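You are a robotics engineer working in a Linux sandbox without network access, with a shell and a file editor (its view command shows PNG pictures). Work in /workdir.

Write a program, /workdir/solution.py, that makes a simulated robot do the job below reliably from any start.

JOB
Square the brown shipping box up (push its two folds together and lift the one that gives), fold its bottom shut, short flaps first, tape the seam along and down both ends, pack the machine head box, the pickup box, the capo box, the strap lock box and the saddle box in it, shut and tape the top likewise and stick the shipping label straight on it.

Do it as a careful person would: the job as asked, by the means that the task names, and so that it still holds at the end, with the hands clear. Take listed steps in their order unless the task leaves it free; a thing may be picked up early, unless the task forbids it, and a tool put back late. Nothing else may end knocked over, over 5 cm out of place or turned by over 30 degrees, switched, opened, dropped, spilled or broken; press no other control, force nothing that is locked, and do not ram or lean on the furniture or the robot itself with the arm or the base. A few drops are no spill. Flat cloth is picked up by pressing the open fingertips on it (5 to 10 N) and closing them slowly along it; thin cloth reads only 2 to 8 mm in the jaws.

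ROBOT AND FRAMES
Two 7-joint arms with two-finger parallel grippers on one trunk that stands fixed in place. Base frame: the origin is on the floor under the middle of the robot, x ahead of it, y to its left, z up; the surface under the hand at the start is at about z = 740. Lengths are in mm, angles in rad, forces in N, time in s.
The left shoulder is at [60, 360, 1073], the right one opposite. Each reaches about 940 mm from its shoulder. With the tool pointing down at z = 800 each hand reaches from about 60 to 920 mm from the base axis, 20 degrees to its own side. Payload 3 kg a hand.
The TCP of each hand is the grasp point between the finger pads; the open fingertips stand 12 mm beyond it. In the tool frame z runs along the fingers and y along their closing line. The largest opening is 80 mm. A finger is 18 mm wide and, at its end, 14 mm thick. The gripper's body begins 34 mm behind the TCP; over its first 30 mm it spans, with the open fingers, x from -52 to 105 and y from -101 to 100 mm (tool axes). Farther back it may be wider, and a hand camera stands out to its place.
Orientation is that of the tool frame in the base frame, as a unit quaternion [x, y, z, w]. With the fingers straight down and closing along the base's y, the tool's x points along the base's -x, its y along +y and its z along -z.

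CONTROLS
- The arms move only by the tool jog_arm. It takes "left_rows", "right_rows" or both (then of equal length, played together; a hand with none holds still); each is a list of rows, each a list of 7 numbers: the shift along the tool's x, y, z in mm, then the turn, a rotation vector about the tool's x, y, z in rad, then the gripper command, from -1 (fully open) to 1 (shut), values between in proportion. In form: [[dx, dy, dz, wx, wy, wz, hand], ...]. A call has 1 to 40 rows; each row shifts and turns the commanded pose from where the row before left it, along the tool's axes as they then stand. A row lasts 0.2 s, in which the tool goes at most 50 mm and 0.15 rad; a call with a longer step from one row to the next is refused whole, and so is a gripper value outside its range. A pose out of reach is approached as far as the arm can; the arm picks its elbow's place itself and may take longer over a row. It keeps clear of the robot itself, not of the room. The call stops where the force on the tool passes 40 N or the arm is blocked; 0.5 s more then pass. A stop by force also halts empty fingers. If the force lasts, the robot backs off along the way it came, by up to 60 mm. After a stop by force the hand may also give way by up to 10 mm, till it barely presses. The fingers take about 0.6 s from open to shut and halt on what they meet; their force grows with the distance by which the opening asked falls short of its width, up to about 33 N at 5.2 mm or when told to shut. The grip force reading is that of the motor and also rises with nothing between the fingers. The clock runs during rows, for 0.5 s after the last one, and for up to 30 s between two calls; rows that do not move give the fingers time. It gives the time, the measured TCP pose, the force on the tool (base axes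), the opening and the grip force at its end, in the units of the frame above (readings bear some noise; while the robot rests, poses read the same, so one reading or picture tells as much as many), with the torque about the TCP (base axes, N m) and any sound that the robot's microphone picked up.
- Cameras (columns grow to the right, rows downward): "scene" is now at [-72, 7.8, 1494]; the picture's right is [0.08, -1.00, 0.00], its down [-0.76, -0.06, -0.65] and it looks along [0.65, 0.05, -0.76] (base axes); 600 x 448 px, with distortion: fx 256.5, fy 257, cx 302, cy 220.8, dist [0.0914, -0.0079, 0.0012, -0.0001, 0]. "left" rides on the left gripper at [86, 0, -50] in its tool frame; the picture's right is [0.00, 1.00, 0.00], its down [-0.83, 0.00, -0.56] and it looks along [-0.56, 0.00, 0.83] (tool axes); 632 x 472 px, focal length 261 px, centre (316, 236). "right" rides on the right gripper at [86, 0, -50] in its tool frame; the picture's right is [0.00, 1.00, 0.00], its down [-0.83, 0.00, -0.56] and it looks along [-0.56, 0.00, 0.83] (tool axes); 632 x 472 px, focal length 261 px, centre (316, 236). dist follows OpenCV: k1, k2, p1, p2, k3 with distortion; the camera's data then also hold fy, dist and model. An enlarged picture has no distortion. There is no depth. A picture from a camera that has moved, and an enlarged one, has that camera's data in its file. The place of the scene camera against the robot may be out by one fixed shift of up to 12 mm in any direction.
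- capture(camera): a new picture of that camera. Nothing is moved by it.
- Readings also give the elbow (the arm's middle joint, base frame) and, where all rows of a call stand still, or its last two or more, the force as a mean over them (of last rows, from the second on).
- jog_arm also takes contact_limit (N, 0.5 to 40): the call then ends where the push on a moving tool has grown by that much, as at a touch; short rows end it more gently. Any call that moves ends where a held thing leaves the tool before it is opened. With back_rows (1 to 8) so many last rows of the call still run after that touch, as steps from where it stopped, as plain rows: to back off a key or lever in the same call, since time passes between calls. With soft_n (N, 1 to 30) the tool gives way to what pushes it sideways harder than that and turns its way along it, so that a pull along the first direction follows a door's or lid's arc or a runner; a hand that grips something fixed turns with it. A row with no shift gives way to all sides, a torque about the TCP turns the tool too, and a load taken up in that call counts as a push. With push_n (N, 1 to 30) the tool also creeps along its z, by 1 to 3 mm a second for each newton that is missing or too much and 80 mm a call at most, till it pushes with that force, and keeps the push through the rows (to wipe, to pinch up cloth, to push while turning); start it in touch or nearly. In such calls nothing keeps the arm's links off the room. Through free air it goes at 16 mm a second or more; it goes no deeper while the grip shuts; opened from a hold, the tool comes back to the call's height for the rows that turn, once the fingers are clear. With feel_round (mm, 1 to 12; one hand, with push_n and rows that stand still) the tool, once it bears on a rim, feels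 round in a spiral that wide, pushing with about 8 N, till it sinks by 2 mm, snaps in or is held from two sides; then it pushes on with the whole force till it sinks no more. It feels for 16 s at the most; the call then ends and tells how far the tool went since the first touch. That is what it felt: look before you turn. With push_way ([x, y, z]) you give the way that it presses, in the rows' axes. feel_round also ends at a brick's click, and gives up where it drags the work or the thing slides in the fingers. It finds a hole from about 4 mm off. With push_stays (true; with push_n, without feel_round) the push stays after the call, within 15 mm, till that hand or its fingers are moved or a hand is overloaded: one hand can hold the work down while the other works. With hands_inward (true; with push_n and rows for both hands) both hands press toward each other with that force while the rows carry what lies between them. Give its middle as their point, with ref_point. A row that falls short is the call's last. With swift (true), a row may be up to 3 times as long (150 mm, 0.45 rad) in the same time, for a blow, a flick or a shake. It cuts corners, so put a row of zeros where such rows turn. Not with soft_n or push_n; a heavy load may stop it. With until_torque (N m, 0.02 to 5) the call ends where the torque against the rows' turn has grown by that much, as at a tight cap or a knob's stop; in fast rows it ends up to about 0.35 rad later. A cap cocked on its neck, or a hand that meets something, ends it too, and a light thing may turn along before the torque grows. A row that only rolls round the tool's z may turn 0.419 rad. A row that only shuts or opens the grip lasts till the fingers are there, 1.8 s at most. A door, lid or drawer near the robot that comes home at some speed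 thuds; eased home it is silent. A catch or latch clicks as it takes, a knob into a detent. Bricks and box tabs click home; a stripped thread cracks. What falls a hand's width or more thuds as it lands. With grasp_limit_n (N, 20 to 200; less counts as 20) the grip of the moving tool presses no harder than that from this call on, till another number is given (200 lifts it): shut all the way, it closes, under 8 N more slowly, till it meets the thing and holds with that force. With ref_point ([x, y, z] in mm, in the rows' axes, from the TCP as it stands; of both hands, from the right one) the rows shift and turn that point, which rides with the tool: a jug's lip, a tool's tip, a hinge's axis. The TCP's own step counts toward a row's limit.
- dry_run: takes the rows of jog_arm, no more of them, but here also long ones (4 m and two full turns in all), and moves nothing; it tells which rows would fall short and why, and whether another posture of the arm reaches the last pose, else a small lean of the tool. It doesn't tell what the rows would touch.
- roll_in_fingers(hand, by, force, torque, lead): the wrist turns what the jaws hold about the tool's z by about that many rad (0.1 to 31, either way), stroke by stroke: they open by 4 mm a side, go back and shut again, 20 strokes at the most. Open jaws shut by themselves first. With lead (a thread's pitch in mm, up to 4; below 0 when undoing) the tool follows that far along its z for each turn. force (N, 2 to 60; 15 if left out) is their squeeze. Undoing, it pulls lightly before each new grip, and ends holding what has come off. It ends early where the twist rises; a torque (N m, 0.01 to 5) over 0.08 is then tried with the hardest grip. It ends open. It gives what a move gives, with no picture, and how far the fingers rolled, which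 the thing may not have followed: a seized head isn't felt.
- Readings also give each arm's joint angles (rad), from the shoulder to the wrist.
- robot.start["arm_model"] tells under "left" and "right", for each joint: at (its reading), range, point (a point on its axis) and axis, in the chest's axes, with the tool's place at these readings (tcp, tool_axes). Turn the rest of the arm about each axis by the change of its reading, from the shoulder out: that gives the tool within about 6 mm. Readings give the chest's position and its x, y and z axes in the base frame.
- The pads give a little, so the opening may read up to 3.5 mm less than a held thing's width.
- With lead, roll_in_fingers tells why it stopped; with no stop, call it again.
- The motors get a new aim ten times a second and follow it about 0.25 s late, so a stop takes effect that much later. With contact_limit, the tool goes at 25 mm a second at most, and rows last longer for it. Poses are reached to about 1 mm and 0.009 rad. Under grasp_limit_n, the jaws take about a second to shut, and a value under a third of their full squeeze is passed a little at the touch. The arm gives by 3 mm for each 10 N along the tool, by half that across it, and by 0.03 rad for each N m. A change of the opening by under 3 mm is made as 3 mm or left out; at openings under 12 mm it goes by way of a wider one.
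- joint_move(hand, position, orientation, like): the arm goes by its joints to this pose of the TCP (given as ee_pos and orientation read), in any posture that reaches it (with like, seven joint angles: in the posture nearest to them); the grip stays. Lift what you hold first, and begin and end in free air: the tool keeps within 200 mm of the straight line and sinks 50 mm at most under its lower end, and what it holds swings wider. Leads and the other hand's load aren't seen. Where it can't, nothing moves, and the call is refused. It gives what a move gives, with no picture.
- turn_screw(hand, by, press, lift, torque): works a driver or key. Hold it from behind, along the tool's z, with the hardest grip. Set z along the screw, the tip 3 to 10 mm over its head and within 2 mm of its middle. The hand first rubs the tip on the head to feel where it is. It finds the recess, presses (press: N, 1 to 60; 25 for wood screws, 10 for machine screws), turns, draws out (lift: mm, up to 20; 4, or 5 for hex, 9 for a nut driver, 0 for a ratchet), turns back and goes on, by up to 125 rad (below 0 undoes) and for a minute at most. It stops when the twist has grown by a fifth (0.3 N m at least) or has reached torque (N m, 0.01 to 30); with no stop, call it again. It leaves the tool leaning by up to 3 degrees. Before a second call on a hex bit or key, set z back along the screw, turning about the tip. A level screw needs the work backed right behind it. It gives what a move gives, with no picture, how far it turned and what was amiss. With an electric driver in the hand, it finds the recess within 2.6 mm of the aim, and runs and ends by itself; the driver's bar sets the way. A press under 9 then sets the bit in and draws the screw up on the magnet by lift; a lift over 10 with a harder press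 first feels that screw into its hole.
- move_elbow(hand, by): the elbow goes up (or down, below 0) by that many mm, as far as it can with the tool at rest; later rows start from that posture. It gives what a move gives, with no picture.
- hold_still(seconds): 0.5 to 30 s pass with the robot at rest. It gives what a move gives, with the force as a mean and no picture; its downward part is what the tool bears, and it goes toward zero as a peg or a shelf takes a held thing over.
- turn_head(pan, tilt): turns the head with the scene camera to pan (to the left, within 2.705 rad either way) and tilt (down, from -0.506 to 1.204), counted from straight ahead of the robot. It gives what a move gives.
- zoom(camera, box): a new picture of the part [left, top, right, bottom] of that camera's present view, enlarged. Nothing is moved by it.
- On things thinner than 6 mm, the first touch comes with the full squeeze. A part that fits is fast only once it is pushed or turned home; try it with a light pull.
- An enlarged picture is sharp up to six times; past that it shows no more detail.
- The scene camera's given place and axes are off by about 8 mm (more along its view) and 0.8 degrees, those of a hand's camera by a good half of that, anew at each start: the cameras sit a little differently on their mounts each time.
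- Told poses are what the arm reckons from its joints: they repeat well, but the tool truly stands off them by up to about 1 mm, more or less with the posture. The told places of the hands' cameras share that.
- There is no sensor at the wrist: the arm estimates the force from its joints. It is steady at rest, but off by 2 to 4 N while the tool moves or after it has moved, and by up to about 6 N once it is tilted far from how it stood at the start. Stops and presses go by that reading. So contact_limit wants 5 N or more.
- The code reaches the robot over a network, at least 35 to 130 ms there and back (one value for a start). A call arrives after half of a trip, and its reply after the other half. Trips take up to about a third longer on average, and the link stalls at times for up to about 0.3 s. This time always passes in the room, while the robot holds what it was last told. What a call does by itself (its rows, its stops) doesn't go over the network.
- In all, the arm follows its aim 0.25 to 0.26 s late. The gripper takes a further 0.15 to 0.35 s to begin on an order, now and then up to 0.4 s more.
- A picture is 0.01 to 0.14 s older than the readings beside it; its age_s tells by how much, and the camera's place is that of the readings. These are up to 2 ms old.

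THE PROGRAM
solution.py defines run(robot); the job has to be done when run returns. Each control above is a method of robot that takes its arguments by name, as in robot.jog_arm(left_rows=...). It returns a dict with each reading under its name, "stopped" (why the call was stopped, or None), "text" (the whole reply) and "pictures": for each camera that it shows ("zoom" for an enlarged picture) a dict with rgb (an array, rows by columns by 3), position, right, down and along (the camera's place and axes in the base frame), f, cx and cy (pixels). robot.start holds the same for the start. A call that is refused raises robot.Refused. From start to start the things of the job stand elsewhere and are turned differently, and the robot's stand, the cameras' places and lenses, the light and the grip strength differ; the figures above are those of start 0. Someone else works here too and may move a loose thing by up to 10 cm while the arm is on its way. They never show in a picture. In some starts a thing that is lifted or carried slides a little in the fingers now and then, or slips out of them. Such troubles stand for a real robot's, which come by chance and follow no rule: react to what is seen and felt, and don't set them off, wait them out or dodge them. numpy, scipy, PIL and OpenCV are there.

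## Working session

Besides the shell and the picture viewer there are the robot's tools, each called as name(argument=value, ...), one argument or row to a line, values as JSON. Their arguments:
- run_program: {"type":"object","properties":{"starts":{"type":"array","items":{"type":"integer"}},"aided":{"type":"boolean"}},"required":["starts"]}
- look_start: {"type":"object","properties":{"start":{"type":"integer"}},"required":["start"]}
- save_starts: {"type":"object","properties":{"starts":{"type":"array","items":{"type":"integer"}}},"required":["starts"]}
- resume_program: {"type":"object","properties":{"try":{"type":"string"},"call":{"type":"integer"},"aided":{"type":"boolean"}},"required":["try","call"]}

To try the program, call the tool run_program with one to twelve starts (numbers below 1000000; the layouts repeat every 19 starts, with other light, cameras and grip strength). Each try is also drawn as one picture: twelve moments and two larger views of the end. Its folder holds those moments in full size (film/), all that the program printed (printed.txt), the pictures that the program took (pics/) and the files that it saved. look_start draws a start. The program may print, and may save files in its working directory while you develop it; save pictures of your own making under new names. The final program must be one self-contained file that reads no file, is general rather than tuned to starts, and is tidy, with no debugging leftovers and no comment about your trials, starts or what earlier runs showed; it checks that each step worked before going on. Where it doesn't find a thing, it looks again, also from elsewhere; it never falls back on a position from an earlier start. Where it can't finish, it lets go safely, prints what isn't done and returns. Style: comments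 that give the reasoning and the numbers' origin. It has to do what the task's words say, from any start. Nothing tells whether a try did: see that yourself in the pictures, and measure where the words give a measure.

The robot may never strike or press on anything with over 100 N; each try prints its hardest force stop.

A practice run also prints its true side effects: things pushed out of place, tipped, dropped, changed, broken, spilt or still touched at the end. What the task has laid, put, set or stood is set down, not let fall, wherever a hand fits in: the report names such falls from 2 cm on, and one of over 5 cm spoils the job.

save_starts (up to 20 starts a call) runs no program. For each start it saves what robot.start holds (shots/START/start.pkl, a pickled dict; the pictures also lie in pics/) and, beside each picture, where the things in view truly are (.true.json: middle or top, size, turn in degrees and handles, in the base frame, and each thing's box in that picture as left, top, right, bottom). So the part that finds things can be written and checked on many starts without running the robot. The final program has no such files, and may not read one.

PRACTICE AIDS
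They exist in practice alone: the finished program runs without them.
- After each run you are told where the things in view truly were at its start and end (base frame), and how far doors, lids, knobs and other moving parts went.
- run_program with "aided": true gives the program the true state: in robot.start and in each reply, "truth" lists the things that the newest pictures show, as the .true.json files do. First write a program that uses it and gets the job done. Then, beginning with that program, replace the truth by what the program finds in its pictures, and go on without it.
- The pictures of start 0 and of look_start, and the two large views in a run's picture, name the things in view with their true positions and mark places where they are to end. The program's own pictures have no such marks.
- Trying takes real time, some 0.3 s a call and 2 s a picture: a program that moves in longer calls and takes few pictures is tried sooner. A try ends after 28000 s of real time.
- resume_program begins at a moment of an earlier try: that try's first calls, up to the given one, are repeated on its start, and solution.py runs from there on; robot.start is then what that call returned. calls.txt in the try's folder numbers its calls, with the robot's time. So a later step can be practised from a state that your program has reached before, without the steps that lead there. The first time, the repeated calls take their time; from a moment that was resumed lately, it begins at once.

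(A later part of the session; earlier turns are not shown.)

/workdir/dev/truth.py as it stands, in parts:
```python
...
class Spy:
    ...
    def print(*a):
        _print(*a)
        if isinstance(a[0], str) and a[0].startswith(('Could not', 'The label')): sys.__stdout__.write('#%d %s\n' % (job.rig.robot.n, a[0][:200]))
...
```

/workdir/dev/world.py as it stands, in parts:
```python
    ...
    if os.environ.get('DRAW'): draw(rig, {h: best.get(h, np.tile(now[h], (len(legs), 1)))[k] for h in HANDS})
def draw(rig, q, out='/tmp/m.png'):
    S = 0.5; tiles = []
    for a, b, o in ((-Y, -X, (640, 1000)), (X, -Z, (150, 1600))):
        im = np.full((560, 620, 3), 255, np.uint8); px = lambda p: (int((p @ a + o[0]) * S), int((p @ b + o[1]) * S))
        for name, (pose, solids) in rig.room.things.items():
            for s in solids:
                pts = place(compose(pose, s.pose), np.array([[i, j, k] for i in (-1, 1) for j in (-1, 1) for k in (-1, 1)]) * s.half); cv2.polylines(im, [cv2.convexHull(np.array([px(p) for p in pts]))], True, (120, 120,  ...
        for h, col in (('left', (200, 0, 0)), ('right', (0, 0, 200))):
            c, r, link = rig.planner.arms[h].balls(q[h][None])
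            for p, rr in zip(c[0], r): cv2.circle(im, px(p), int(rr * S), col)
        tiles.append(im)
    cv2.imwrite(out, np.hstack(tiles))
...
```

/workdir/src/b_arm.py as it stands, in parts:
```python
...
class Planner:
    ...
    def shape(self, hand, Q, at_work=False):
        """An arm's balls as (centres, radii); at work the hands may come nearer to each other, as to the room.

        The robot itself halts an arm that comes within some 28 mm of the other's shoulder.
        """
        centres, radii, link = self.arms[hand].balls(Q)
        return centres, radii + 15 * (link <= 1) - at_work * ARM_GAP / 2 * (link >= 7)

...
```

```bash
cd /workdir; ls runs/105_start1002 runs/105_start1002/film; ls runs/105_start1002/pics | wc -l; ls runs/105_start1002/pics | tail -5; sed -n '1,3p' runs/105_start1002/calls.txt | cut -c1-200; sed -n '600,700p' runs/105_start1002/calls.txt | cut -c1-110
```

```text
runs/105_start1002:
calls.txt
film
film.png
pics
printed.txt
solution.py

runs/105_start1002/film:
00_0s.png
01_40s.png
02_107s.png
03_156s.png
04_219s.png
05_307s.png
06_387s.png
07_535s.png
08_734s.png
09_905s.png
10_1059s.png
11_1223s.png
554
911_zoom.png
912_zoom.json
912_zoom.png
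913_zoom.json
913_zoom.png
1 1.6 s joint_move
2 3.6 s joint_move
3 5.4 s joint_move
600 917.4 s jog_arm
601 924.2 s jog_arm
602 931.4 s jog_arm
603 932.8 s jog_arm
604 934.1 s jog_arm
605 940.7 s jog_arm
606 942.6 s jog_arm
607 944.4 s jog_arm
608 947.1 s joint_move
609 949.6 s joint_move
610 951.5 s joint_move
611 953.2 s joint_move
612 954.8 s joint_move
613 956.0 s joint_move
614 958.5 s joint_move
615 959.5 s joint_move
616 961.6 s jog_arm
617 964.7 s jog_arm
618 966.2 s jog_arm
619 968.0 s jog_arm
620 968.0 s zoom
621 968.2 s zoom
622 968.3 s zoom
623 969.2 s zoom
624 969.4 s zoom
625 969.6 s zoom
626 974.6 s joint_move
627 975.4 s move_elbow
628 977.0 s jog_arm
629 977.0 s zoom
630 977.2 s zoom
631 977.3 s zoom
632 979.9 s jog_arm
633 982.2 s jog_arm
634 983.7 s jog_arm
635 984.9 s jog_arm
636 986.4 s jog_arm
637 987.5 s jog_arm
638 994.1 s jog_arm
639 996.7 s joint_move
640 998.4 s joint_move
641 1000.1 s joint_move
642 1003.2 s joint_move
643 1006.2 s joint_move
644 1007.6 s jog_arm
645 1007.6 s zoom
646 1007.8 s zoom
647 1007.9 s zoom
648 1013.5 s jog_arm
649 1018.4 s jog_arm
650 1022.0 s jog_arm
651 1024.1 s jog_arm
652 1028.5 s jog_arm
653 1029.9 s jog_arm
654 1029.9 s zoom
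655 1030.5 s zoom
656 1032.7 s joint_move
657 1034.3 s joint_move
658 1036.1 s joint_move
659 1039.8 s joint_move
660 1041.3 s jog_arm
661 1041.6 s zoom
662 1041.8 s zoom
663 1041.9 s zoom
664 1043.9 s jog_arm
665 1045.1 s jog_arm
666 1046.1 s jog_arm
667 1047.0 s jog_arm
668 1048.0 s jog_arm
669 1048.9 s jog_arm
670 1049.9 s jog_arm
671 1050.8 s jog_arm
672 1051.8 s jog_arm
673 1052.5 s jog_arm
674 1053.3 s jog_arm
675 1054.4 s jog_arm
676 1055.4 s jog_arm
677 1056.3 s jog_arm
678 1057.3 s jog_arm
679 1058.3 s jog_arm
680 1059.2 s jog_arm
681 1060.2 s jog_arm
682 1060.9 s jog_arm
683 1061.8 s jog_arm
684 1063.0 s jog_arm
685 1063.9 s jog_arm
686 1064.9 s jog_arm
687 1065.8 s jog_arm
688 1066.8 s jog_arm
689 1067.8 s jog_arm
690 1068.7 s jog_arm
691 1069.7 s jog_arm
692 1070.4 s jog_arm
693 1071.3 s jog_arm
694 1072.6 s jog_arm
695 1073.6 s jog_arm
696 1074.5 s jog_arm
697 1075.5 s jog_arm
698 1076.4 s jog_arm
699 1077.4 s jog_arm
700 1078.3 s jog_arm
```

View /workdir/runs/105_start1002/film.png

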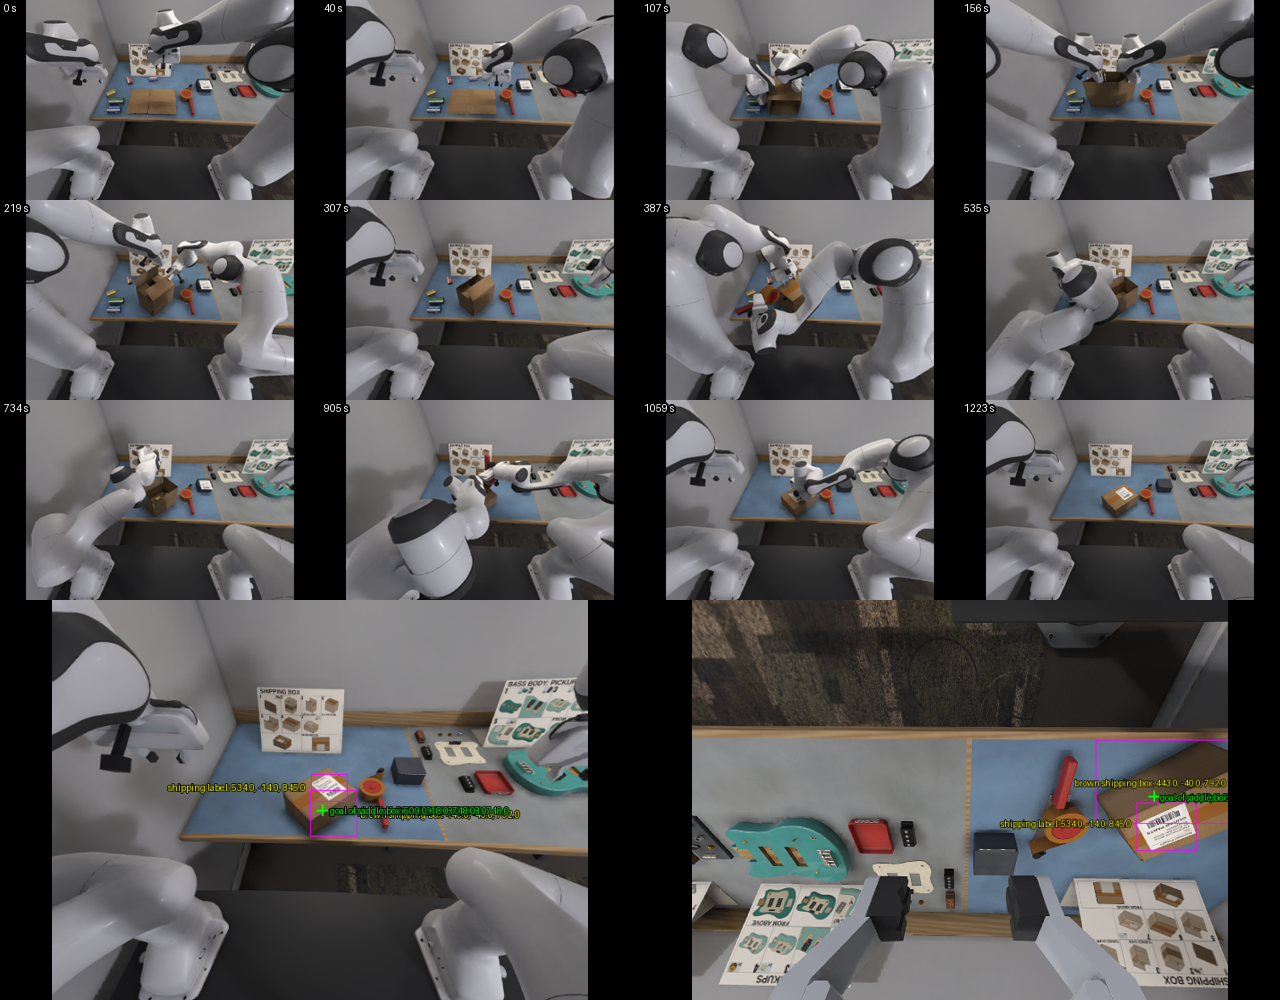

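```bash
cd /workdir && cat > dev/own.py <<'E'
"""own.py run_start lo hi: montage of the program's own pictures taken in those calls"""
import sys, glob, cv2, numpy as np, re
d = 'runs/' + sys.argv[1].replace('_', '_start'); lo, hi = int(sys.argv[2]), int(sys.argv[3])
calls = [l.split() for l in open(d + '/calls.txt')]; zooms = [int(c[0]) for c in calls if c[3] == 'zoom']
files = sorted(glob.glob(d + '/pics/*_zoom.png'), key=lambda f: int(re.findall(r'(\d+)_zoom', f)[0]))
print(len(zooms), len(files)); tiles = []
for n, f in zip(zooms[::-1], files[::-1]):
    if lo <= n <= hi:
        t = cv2.resize(cv2.imread(f), (474, 354)); cv2.putText(t, str(n), (5, 20), 0, 0.7, (0, 0, 255), 2); tiles.insert(0, t)
n = 3
while len(tiles) % n: tiles.append(tiles[0] * 0)
cv2.imwrite('/tmp/m.png', np.vstack([np.hstack(tiles[i:i + n]) for i in range(0, len(tiles), n)]))
E
python3 dev/own.py 105_1002 629 663
```

```text
274 274
```

View /tmp/m.png

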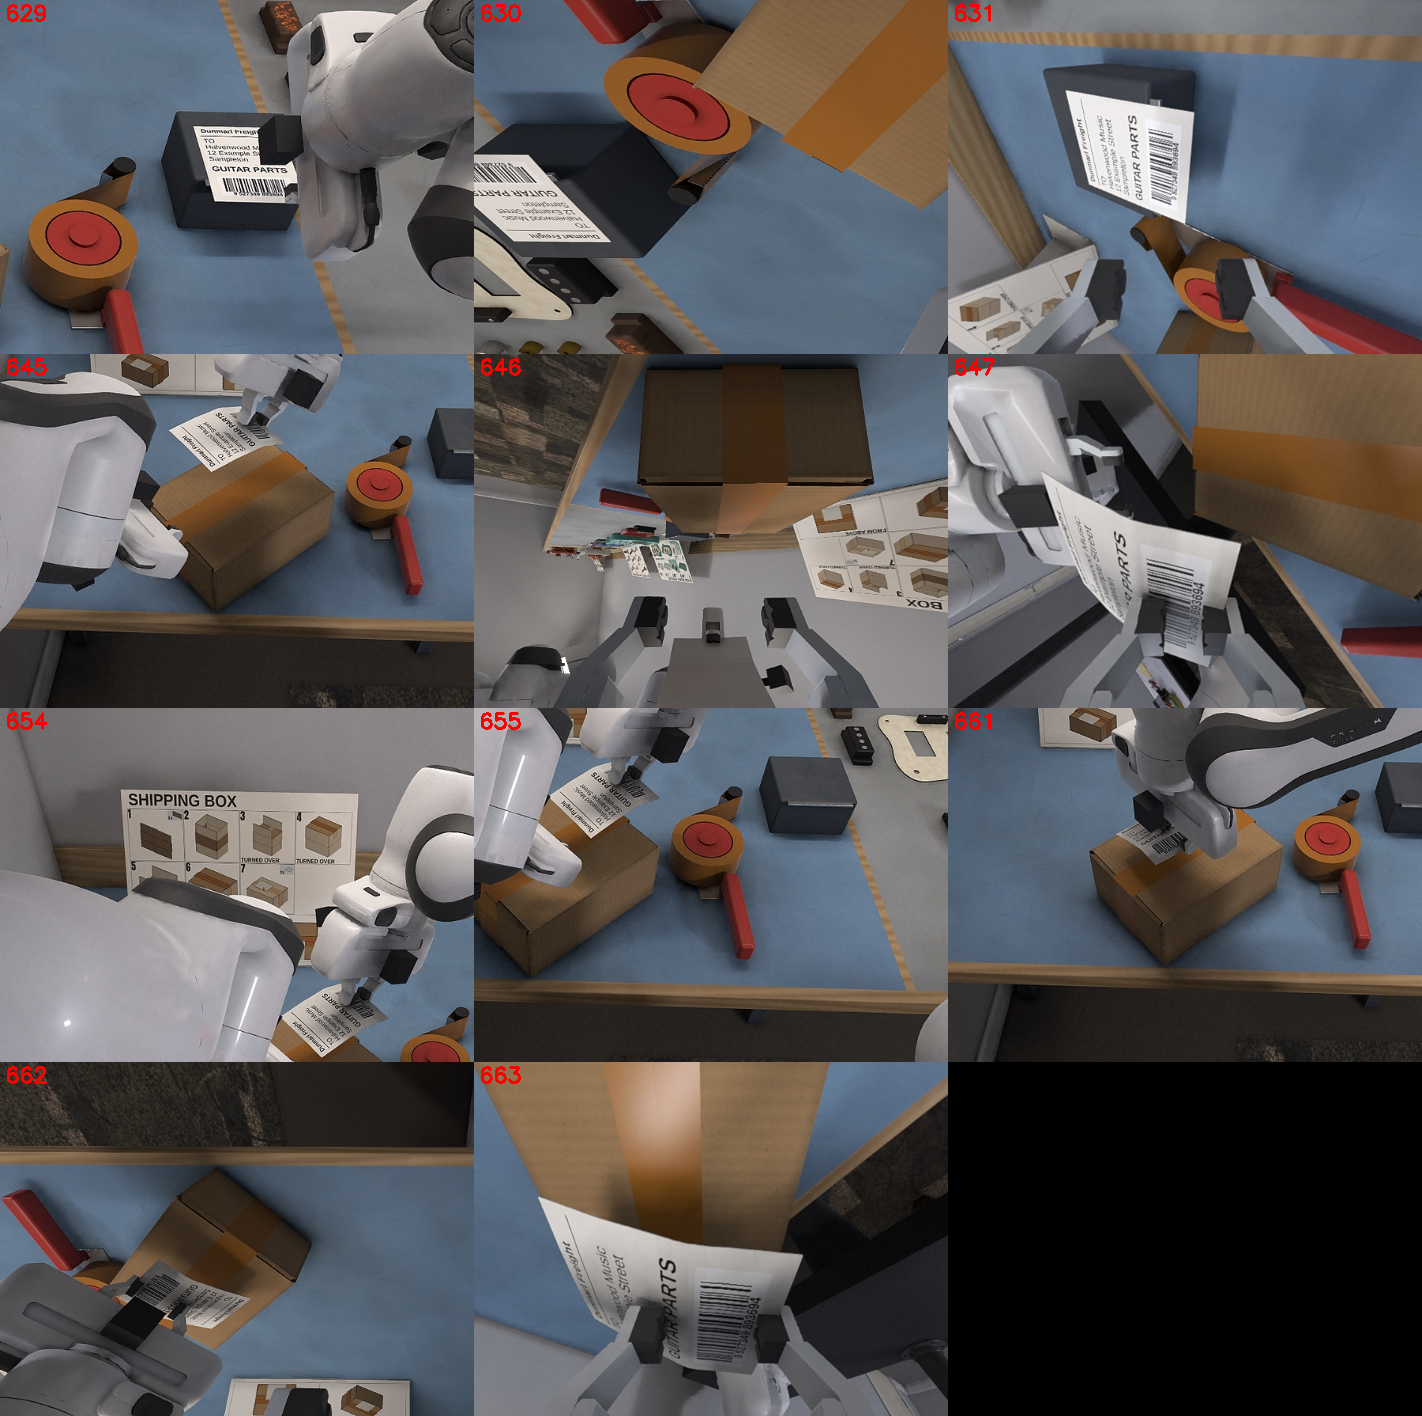

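```bash
cd /workdir && awk '$4=="zoom"{printf "%s ",$1}' runs/105_start1003/calls.txt | tr ' ' '\n' | tail -42 | tr '\n' ' '; python3 dev/own.py 105_1003 555 623
```

```text
483 484 485 486 494 495 496 509 510 511 512 513 550 551 552 553 554 555 560 561 562 570 571 572 576 577 578 583 584 585 596 597 598 603 604 605 613 614 615 619 620 621 243 243
```

```bash
cd /workdir && python3 dev/own.py 105_1003 560 605 && python3 -c "
import cv2
im=cv2.imread('/tmp/m.png'); h=354; w=474
t=[im[r*h:(r+1)*h,c*w:(c+1)*w] for r in range(im.shape[0]//h) for c in (0,2)]
import numpy as np
cv2.imwrite('/tmp/m.png',np.vstack([np.hstack(t[i:i+4]) for i in range(0,12,4)]))"; sed -n 556,623p runs/105_start1003/calls.txt | awk '{printf "%s:%s:%s ",$1,$2,substr($4,1,4)}'
```

```text
243 243
556:912.9:join 557:916.1:join 558:917.0:join 559:918.4:jog_ 560:918.5:zoom 561:918.6:zoom 562:918.8:zoom 563:921.5:jog_ 564:923.9:jog_ 565:924.9:jog_ 566:926.3:jog_ 567:927.3:jog_ 568:928.5:jog_ 569:935.2:jog_ 570:935.3:zoom 571:935.5:zoom 572:935.6:zoom 573:937.4:hold 574:939.6:join 575:941.7:join 576:941.8:zoom 577:942.1:zoom 578:942.3:zoom 579:950.8:join 580:953.6:join 581:954.5:join 582:956.2:jog_ 583:956.3:zoom 584:956.4:zoom 585:956.6:zoom 586:959.1:jog_ 587:961.5:jog_ 588:962.5:jog_ 589:963.8:jog_ 590:965.1:jog_ 591:966.6:hold 592:968.2:jog_ 593:969.5:jog_ 594:972.3:join 595:974.5:join 596:974.5:zoom 597:974.8:zoom 598:975.0:zoom 599:981.6:join 600:983.7:join 601:984.5:join 602:986.2:jog_ 603:986.3:zoom 604:986.4:zoom 605:986.6:zoom 606:989.1:jog_ 607:991.5:jog_ 608:992.5:jog_ 609:993.8:jog_ 610:994.9:jog_ 611:996.0:jog_ 612:1002.7:jog_ 613:1002.8:zoom 614:1002.9:zoom 615:1003.1:zoom 616:1005.7:hold 617:1007.8:join 618:1009.9:join 619:1010.0:zoom 620:1010.2:zoom 621:1010.4:zoom 622:1014.3:hold 
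```

View /tmp/m.png

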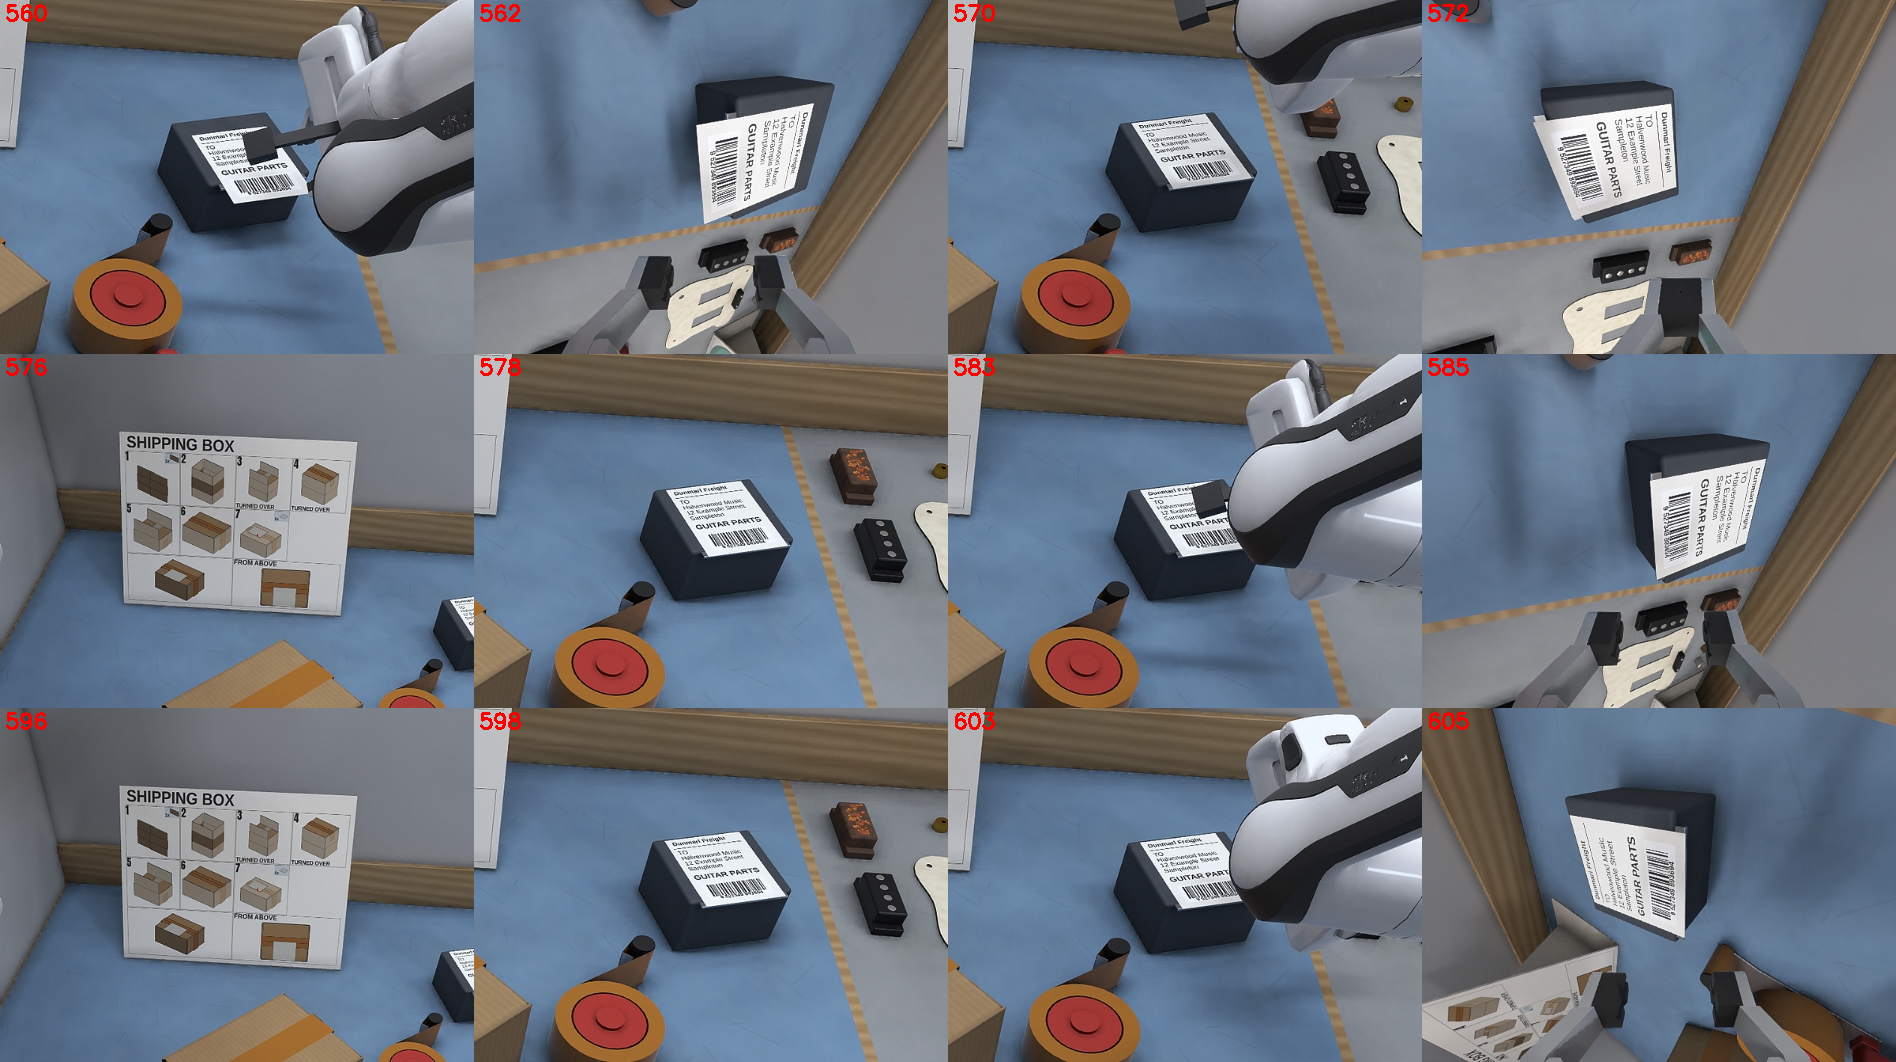

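View /workdir/runs/105_start1006/film.png

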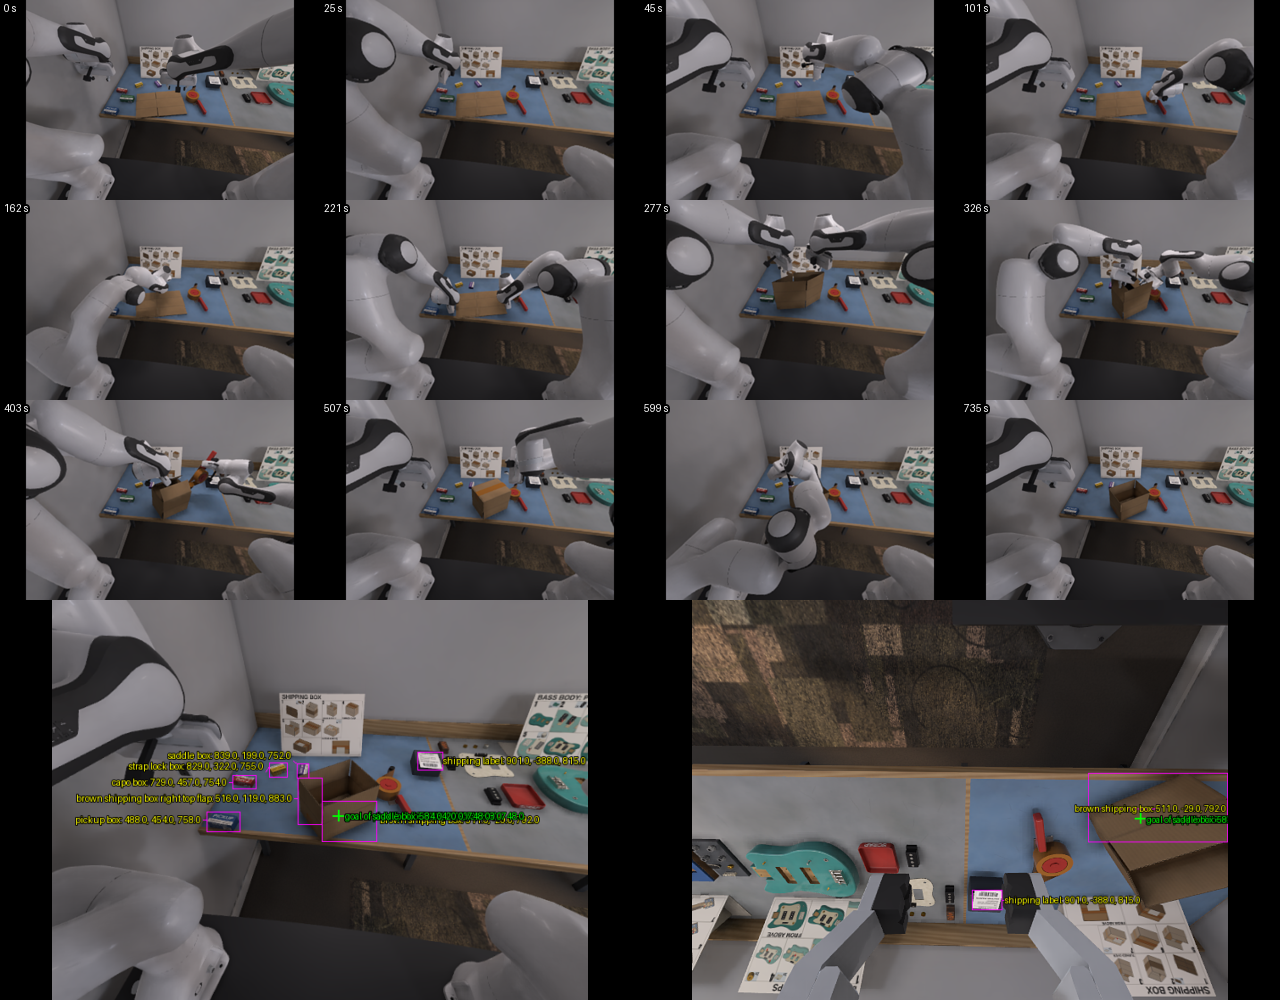

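```bash
cd /workdir && sed -n 318,435p runs/105_start1006/calls.txt | awk '{printf "%s:%d:%s ",$1,$2,substr($4,1,4)}'; sed -n 1,200p dev/truth.py
```

```text
318:583:jog_ 319:584:jog_ 320:586:jog_ 321:587:jog_ 322:587:zoom 323:588:zoom 324:588:zoom 325:589:zoom 326:589:zoom 327:590:zoom 328:590:zoom 329:590:zoom 330:591:zoom 331:591:zoom 332:592:zoom 333:594:join 334:597:join 335:598:join 336:600:join 337:601:move 338:603:jog_ 339:603:zoom 340:603:zoom 341:603:zoom 342:605:jog_ 343:606:jog_ 344:609:jog_ 345:611:jog_ 346:615:join 347:617:join 348:619:hold 349:625:join 350:626:join 351:628:jog_ 352:630:jog_ 353:632:jog_ 354:633:jog_ 355:635:join 356:638:join 357:640:join 358:640:zoom 359:640:zoom 360:641:zoom 361:641:zoom 362:642:zoom 363:642:zoom 364:642:zoom 365:642:zoom 366:647:join 367:649:join 368:651:jog_ 369:651:zoom 370:651:zoom 371:654:join 372:656:join 373:657:zoom 374:657:zoom 375:658:zoom 376:661:join 377:663:join 378:664:zoom 379:664:zoom 380:666:jog_ 381:667:jog_ 382:671:jog_ 383:672:jog_ 384:676:join 385:677:hold 386:680:join 387:682:join 388:682:zoom 389:683:zoom 390:683:zoom 391:684:zoom 392:685:zoom 393:685:zoom 394:687:join 395:689:join 396:689:zoom 397:690:zoom 398:690:zoom 399:691:zoom 400:693:join 401:695:join 402:696:join 403:698:join 404:699:join 405:699:zoom 406:700:zoom 407:700:zoom 408:701:zoom 409:703:hold 410:706:join 411:707:join 412:707:zoom 413:708:zoom 414:708:zoom 415:709:zoom 416:710:zoom 417:710:zoom 418:713:join 419:715:join 420:715:zoom 421:715:zoom 422:716:zoom 423:716:zoom 424:719:join 425:721:join 426:724:join 427:726:join 428:727:join 429:727:zoom 430:727:zoom 431:728:zoom 432:728:zoom 433:730:hold 434:733:join 435:735:join 
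# ---- development: aided harness
import copy, sys, re
FROM = None      # (run folder, step) to resume from
UNTIL = 99; SKIP = ()
SAVE = True
TRUTH = {}
def tline():
    out = []
    for n, t in TRUTH.items():
        if n == 'brown shipping box': out.append('BOX %s y%s t%s' % (t['centre'], t['yaw'], t['tilt']))
        elif n.startswith('brown shipping box ') and 'now' in t and 'back wall' not in n and abs(t['now']) > 1.5: out.append(''.join(w[0] for w in n.split()[3:]) + ':%g' % t['now'])
    return ' '.join(sorted(out))
REPLAY = None    # (run, call): feed that run's replies up to the call
def run_dir(run): return glob.glob('/workdir/runs/%03d_start%s' % (run if isinstance(run, tuple) else (run, '*')))[0]
def packed(r):
    if isinstance(r, str): return r
    return dict(r, pictures={c: dict(p, rgb=cv2.imencode('.png', np.ascontiguousarray(p['rgb']))[1].tobytes()) for c, p in r.get('pictures', {}).items()})
def unpack(r):
    if isinstance(r, str): return r
    return dict(r, pictures={c: dict(p, rgb=cv2.imdecode(np.frombuffer(p['rgb'], np.uint8), 1)) for c, p in r.get('pictures', {}).items()})
def read_log(run):
    out = {}
    with open(run_dir(run) + '/log.pkl', 'rb') as f:
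        while True:
            try: n, name, r, *_ = pickle.load(f)
            except EOFError: return out
            out[n] = (name, r)
class Spy:
    def __init__(s, robot, n=0): s.robot = robot; s.start = robot.start; s.Refused = robot.Refused; s.n = n; s.last = robot.start; s.log = open('log.pkl', 'wb'); s.old = {n: x for n, x in read_log(REPLAY[0]).items() if n <= REPLAY[1]} if REPLAY else {}
    def __getattr__(s, name):
        f = getattr(s.robot, name)
        def call(**kw):
            if s.n + 1 in s.old:
                was, r = s.old[s.n + 1]; assert was == name, ('replay differs', s.n + 1, was, name); r = unpack(r)
            else:
                try: r = f(**kw)
                except s.Refused as e: r = str(e)
            s.n += 1; pickle.dump((s.n, name, packed(r), kw), s.log); s.log.flush()
            if isinstance(r, str): print('   REFUSED', name, r[:200]); raise s.Refused(r)
            for t in r.get('truth', []): TRUTH[t['name']] = t
            if 'left_joint angles' in r:
                s.last = r
                extra = [l for l in r['text'].split('\n') if l and not (l.split(':')[0] in r and l.startswith(('left', 'right', 'clock', 'chest', 'head', 'stops so far', 'hardest press')))]
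                if extra: print('   NOTE #%d' % s.n, name, [e[:200] for e in extra])
                if name == 'move_elbow': print('   elbow #%d' % s.n, kw, r[kw['hand'] + '_joint angles'], r[kw['hand'] + '_elbow'], r[kw['hand'] + '_contact_force'])
                if name == 'joint_move':
                    d = np.abs(np.array(r[kw['hand'] + '_joint angles']) - kw['like']).max()
                    if d > 0.1: print('   posture off by %.2f' % d)
            return r
        return call
def plain(x):
    if isinstance(x, SmallBox): return {'__box': tuple(x)}
    if isinstance(x, Solid): return {'__solid': dict(x.__dict__)}
    if isinstance(x, Unknown): return {'__unknown': dict(x.__dict__)}
    if isinstance(x, dict): return {k: plain(v) for k, v in x.items()}
    if isinstance(x, (list, tuple)): return type(x)(plain(v) for v in x)
    return x
def rich(x):
    if isinstance(x, dict) and '__box' in x: return SmallBox(*x['__box'])
    if isinstance(x, dict) and '__unknown' in x: u = Unknown((), ()); u.__dict__.update(x['__unknown']); return u
    if isinstance(x, dict) and '__solid' in x: d = x['__solid']; return Solid(d['pose'][0], d['half'], d['colour'], d['pose'][1], d['round'], d.get('vague', False))
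    if isinstance(x, dict): return {k: rich(v) for k, v in x.items()}
    if isinstance(x, (list, tuple)): return type(x)(rich(v) for v in x)
    return x
def true_carton(pose, shear, lying):
    """(pose, shear) of the carton by the truth, in the frame nearest to the expected one"""
    t = TRUTH.get('brown shipping box'); w = TRUTH.get('brown shipping box left wall', {}).get('now'); b = TRUTH.get('brown shipping box back wall', {}).get('now')
    if w is None and b is not None: w = 180 - b
    if t is None: return None
    if lying: return compose(spot([*t['centre'][:2], TABLE], t['yaw']), spot((-115, 0, 0))), w or shear
    h = heading(pose[1][:, 0]); yaw = h + wrap(t['yaw'] - h, 180); R = rot(Z, yaw)
    s = shear if w is None else min((w, 180 - w), key=lambda a: abs(a - shear) + (0 if a == w else 0.01))
    if w is not None and abs(w - 90) < 15: s = w if (t['centre'][2] > 830) else 180 - w
    c = np.array([*t['centre'][:2], TABLE]); d = R @ (HALF_SHORT * rot(Z, s) @ X + BOARD / 2 * Y)
    return (min((c + d, c - d), key=lambda p: np.linalg.norm(p - pose[0])), R), s
def pack_view(v): return dict(rgb=cv2.imencode('.png', v.raw)[1].tobytes(), pic=v.pic, balls=v.balls, camera=v.camera, error=v.error.values.copy(), mat=v.mat)
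_View = View.__init__; SHOWN = []
def view_init(v, camera, picture, error, mat, balls):
    _View(v, camera, picture, error, mat, balls); v.raw = np.ascontiguousarray(picture['rgb']); v.pic = {k: x for k, x in picture.items() if k != 'rgb'}; v.mat = mat
    SHOWN.append(v)
View.__init__ = view_init
def record(sight, kind, name, **more):
    g = sight.rig
    if SAVE: pickle.dump(plain(dict(kind=kind, name=name, views=[pack_view(v) for v in SHOWN], things=dict(sight.things), truth=dict(TRUTH), call=g.robot.n, **more)), open('look_%04d.pkl' % g.robot.n, 'wb'))
def versus(name, pose, solids, shear=None):
    if name == CARTON:
        got = true_carton(pose, shear or JOB.shear, corners(pose, solids)[:, 2].max() < TABLE + 185 and pose[0][2] < TABLE + 1 and abs(corners(ORIGIN, solids).mean(0)[0]) > 50); new = got and got[0]
    else: new = true_pose(name, TRUTH)
    if new is None: return 'no truth'
    c = corners(ORIGIN, solids).mean(0) * [1, 1, 0]
    return 'ERR %s %.1f' % (local(pose, place(new, c))[:2] - c[:2], wrap(heading(new[1][:, 0]) - heading(pose[1][:, 0]), 180 if name in GOODS else 360))
_look, _held, _survey = Sight.look, Sight.held, Sight.survey
def told_look(s, name, *a, **k):
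    before = s.things[name]; TRUTH.clear(); SHOWN.clear(); t0 = time.time(); m = _look(s, name, *a, **k); quiet = sys._getframe(1).f_code.co_name == 'look_round'
    if quiet and (not m or apart(before[0], m.pose())[0] < 6): return m
    record(s, 'look', name, before=before)
    if not m: print('   look #%d %s UNSEEN %s' % (s.rig.robot.n, name, [v.camera for v in SHOWN])); return m
    print('   look #%d %s %s share %.2f of %.0f moved %s %.1f' % (s.rig.robot.n, name, ''.join(v.camera[0] for v in SHOWN), m.share(), m.shown, local(before[0], m.pose()[0])[:2], wrap(heading(m.pose()[1][:, 0]) - heading(before[0][1][:, 0]))),
          m.values[6:] if len(m.values) > 6 else '', versus(name, m.pose(), m.solids(), m.values[6] if len(m.values) == 7 else None), tline() if name == CARTON else '', '%.0fs' % (time.time() - t0))
    return m
def told_held(s, name, hand, solids, grip):
    TRUTH.clear(); SHOWN.clear(); new = _held(s, name, hand, solids, grip); tool = s.rig.pose(hand); pose = compose(tool, inverse(new))
    record(s, 'held', name, tool=tool, grip=grip, solids=solids); t = TRUTH.get('red tape gun' if name == TAPE_GUN else name); d = compose(grip, inverse(new))
    print('   held #%d' % s.rig.robot.n, name, 'UNSEEN' if new is grip else ('shift %s turn %s' % (d[0], np.degrees(turn_between(np.eye(3), d[1])))), 'ERR %s' % (local(pose, t['centre']) - ([-141.5, 50.5, 0] if name == TAPE_GUN else solids[0].pose[0])) if t else '')
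    return new
_fit = fit
def fit(views, models, *a, **k):
    if len(models) > 2: JOB.sight.models = models
    return _fit(views, models, *a, **k)
def told_survey(s):
    JOB.sight.models = []; _survey(s); TRUTH.update(layout_things(LAYOUT))
    say('survey', ' '.join('%s %s (%.2f)' % (m.name[:4], '%d %d %.1f' % (*m.pose()[0][:2], heading(m.pose()[1][:, 0])) if m.name in (BENCH, LEAFLET) else versus(m.name, m.pose(), m.solids())[4:], m.share()) for m in s.models)); del s.models
    print({c: e.values for c, e in s.errors.items()})
Sight.look, Sight.held, Sight.survey = told_look, told_held, told_survey
def which_layout(start):
    m = re.search(r'start(\d+)', os.getcwd())
    if m: return int(m.group(1)) % 19
    return min(range(19), key=lambda n: np.linalg.norm(np.array(pickle.load(open('/workdir/shots/%d/start.pkl' % n, 'rb'))['right_ee_pos']) - start['right_ee_pos']))
_move = Rig.move; TRACE = [True]; PEEK = [False]
def peek(g, tag=''):
    TRUTH.clear(); g.robot.capture(camera='scene'); print('      peek #%d' % g.robot.n, tag, tline())
def traced(g, paths, *a, **k):
    try: return _move(g, paths, *a, **k)
    finally:
        if TRACE[0]:
            fr = sys._getframe(1); tag = fr.f_code.co_name
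            while fr.f_code.co_name in ('grip', 'take', 'press', 'go', 'along_wall', 'ready', '<genexpr>'): fr = fr.f_back
            r = g.reply; src = SOURCE[fr.f_lineno - 1].strip().replace('rig.', '')[:34]
            print('  %4.0f #%d %-34s' % (r['clock'], g.robot.n, src), ' | '.join('%s F%s d%s T%.2f w%.1f' % (h[0], g.force(h), g.pose(h)[0] - g.aim[h][0], np.array(r.get(h + '_torque', [0, 0, 0])) @ JOB.things[CARTON][0][1][:, 1] if CARTON in JOB.things else 0, g.opening(h)) for h in HANDS if h in paths or np.linalg.norm(g.force(h)) > 5))
            if PEEK[0] and tag not in ('press', 'grip'): peek(g)
Rig.move = traced
_select = Rig.select
def told(g, plans, *a, **k):
    r = _select(g, plans, *a, **k)
    if sys._getframe(1).f_code.co_name == 'ready': print('   plan', r[1], '%.1f' % r[0])
    return r
Rig.select = told
SOURCE = open('solution.py').read().split('\n') if os.path.exists('solution.py') else []
def state(job):
    g = job.rig
    return plain(dict(n=g.robot.n, things=dict(job.things), wall=g.room.wall, front=g.room.front, aim=g.aim, jaws=g.jaws, load={h: g.planner.arms[h].load for h in HANDS}, layout=LAYOUT,
                      job={k: v for k, v in job.__dict__.items() if k not in ('rig', 'sight', 'things', 'room')}, sight={k: v for k, v in job.sight.__dict__.items() if k not in ('rig', 'things', 'job')},
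                      start={k: v for k, v in g.robot.start.items() if k != 'truth'}, reply={k: v for k, v in g.reply.items() if k not in ('pictures', 'truth')}))
def say(*a): sys.__stdout__.write(' '.join(map(str, a)) + '\n'); print(*a)
def make(robot):
    global LAYOUT, JOB
    sys.stdout = open('trace.txt', 'w', buffering=1)
    spy = Spy(robot); first = 0
    if FROM:
        st = rich(pickle.load(open(run_dir(FROM[0]) + '/step_%02d.pkl' % FROM[1], 'rb'))); first = FROM[1]; LAYOUT = st['layout']
        spy.start = st['start']; spy.n = st['n']
    else: LAYOUT = which_layout(robot.start)
    JOB = job = Job(spy); g = job.rig
    if FROM:
        job.things.update(st['things']); g.room.wall, g.room.front, g.aim, g.jaws, g.reply = st['wall'], st['front'], st['aim'], st['jaws'], st['reply']
        for h in HANDS: g.planner.arms[h].load = st['load'][h]; g.planner.arms[h].opening = g.opening(h)
        job.__dict__.update(st['job']); job.sight.__dict__.update(st['sight'])
        if job.gun_place is None: job.gun_place = job.where(TAPE_GUN)
        print('resumed at clock', robot.start.get('clock'), 'saved', g.reply['clock'])
    return job, first
def before(job, i): pass
_print = print
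def run(robot):
    global print
    job, first = make(robot); t0 = time.time()
    def print(*a):
        _print(*a)
        if isinstance(a[0], str) and a[0].startswith(('Could not', 'The label')): sys.__stdout__.write('#%d %s\n' % (job.rig.robot.n, a[0][:200]))
    for i, step in enumerate(job.steps()):
        if i < first or i in SKIP: continue
        pickle.dump(state(job), open('step_%02d.pkl' % i, 'wb'))
        if i > UNTIL: break
        print('== step %d at call %d, clock %.0f, real %.0f: %s' % (i, job.rig.robot.n, job.rig.reply['clock'], time.time() - t0, step[0])); before(job, i)
        if not job.do(*step): say('FAILED step', i); break
    peek(job.rig, 'end')
```

```bash
cd /workdir && ls && wc -l src/*.py && cat mk.sh && ls runs | tail -20
```

```text
__pycache__
dev
mk.sh
old
pics
runs
shots
solution.py
src
start0
   156 src/a_geom.py
   414 src/b_arm.py
   233 src/c_rig.py
   108 src/d_things.py
   433 src/e_sight.py
   366 src/f_moves.py
   655 src/g_job.py
     9 src/h_run.py
  2374 total
#!/bin/bash
# ./mk.sh 'python lines' : development build with the harness;  ./mk.sh final : the plain program
cd /workdir
if [ "$1" == final ]; then cat src/*.py > solution.py; else (cat src/*.py dev/world.py dev/truth.py; for a in "$@"; do if [ -f "$a" ]; then cat "$a"; else echo "$a"; fi; done) > solution.py; fi
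python3 -m py_compile solution.py; date
102_start86
102_start88
102_start89
103_start92
103_start93
103_start94
103_start95
103_start96
103_start97
103_start98
103_start99
104_start95
105_start1000
105_start1001
105_start1002
105_start1003
105_start1004
105_start1005
105_start1006
105_start1007
```

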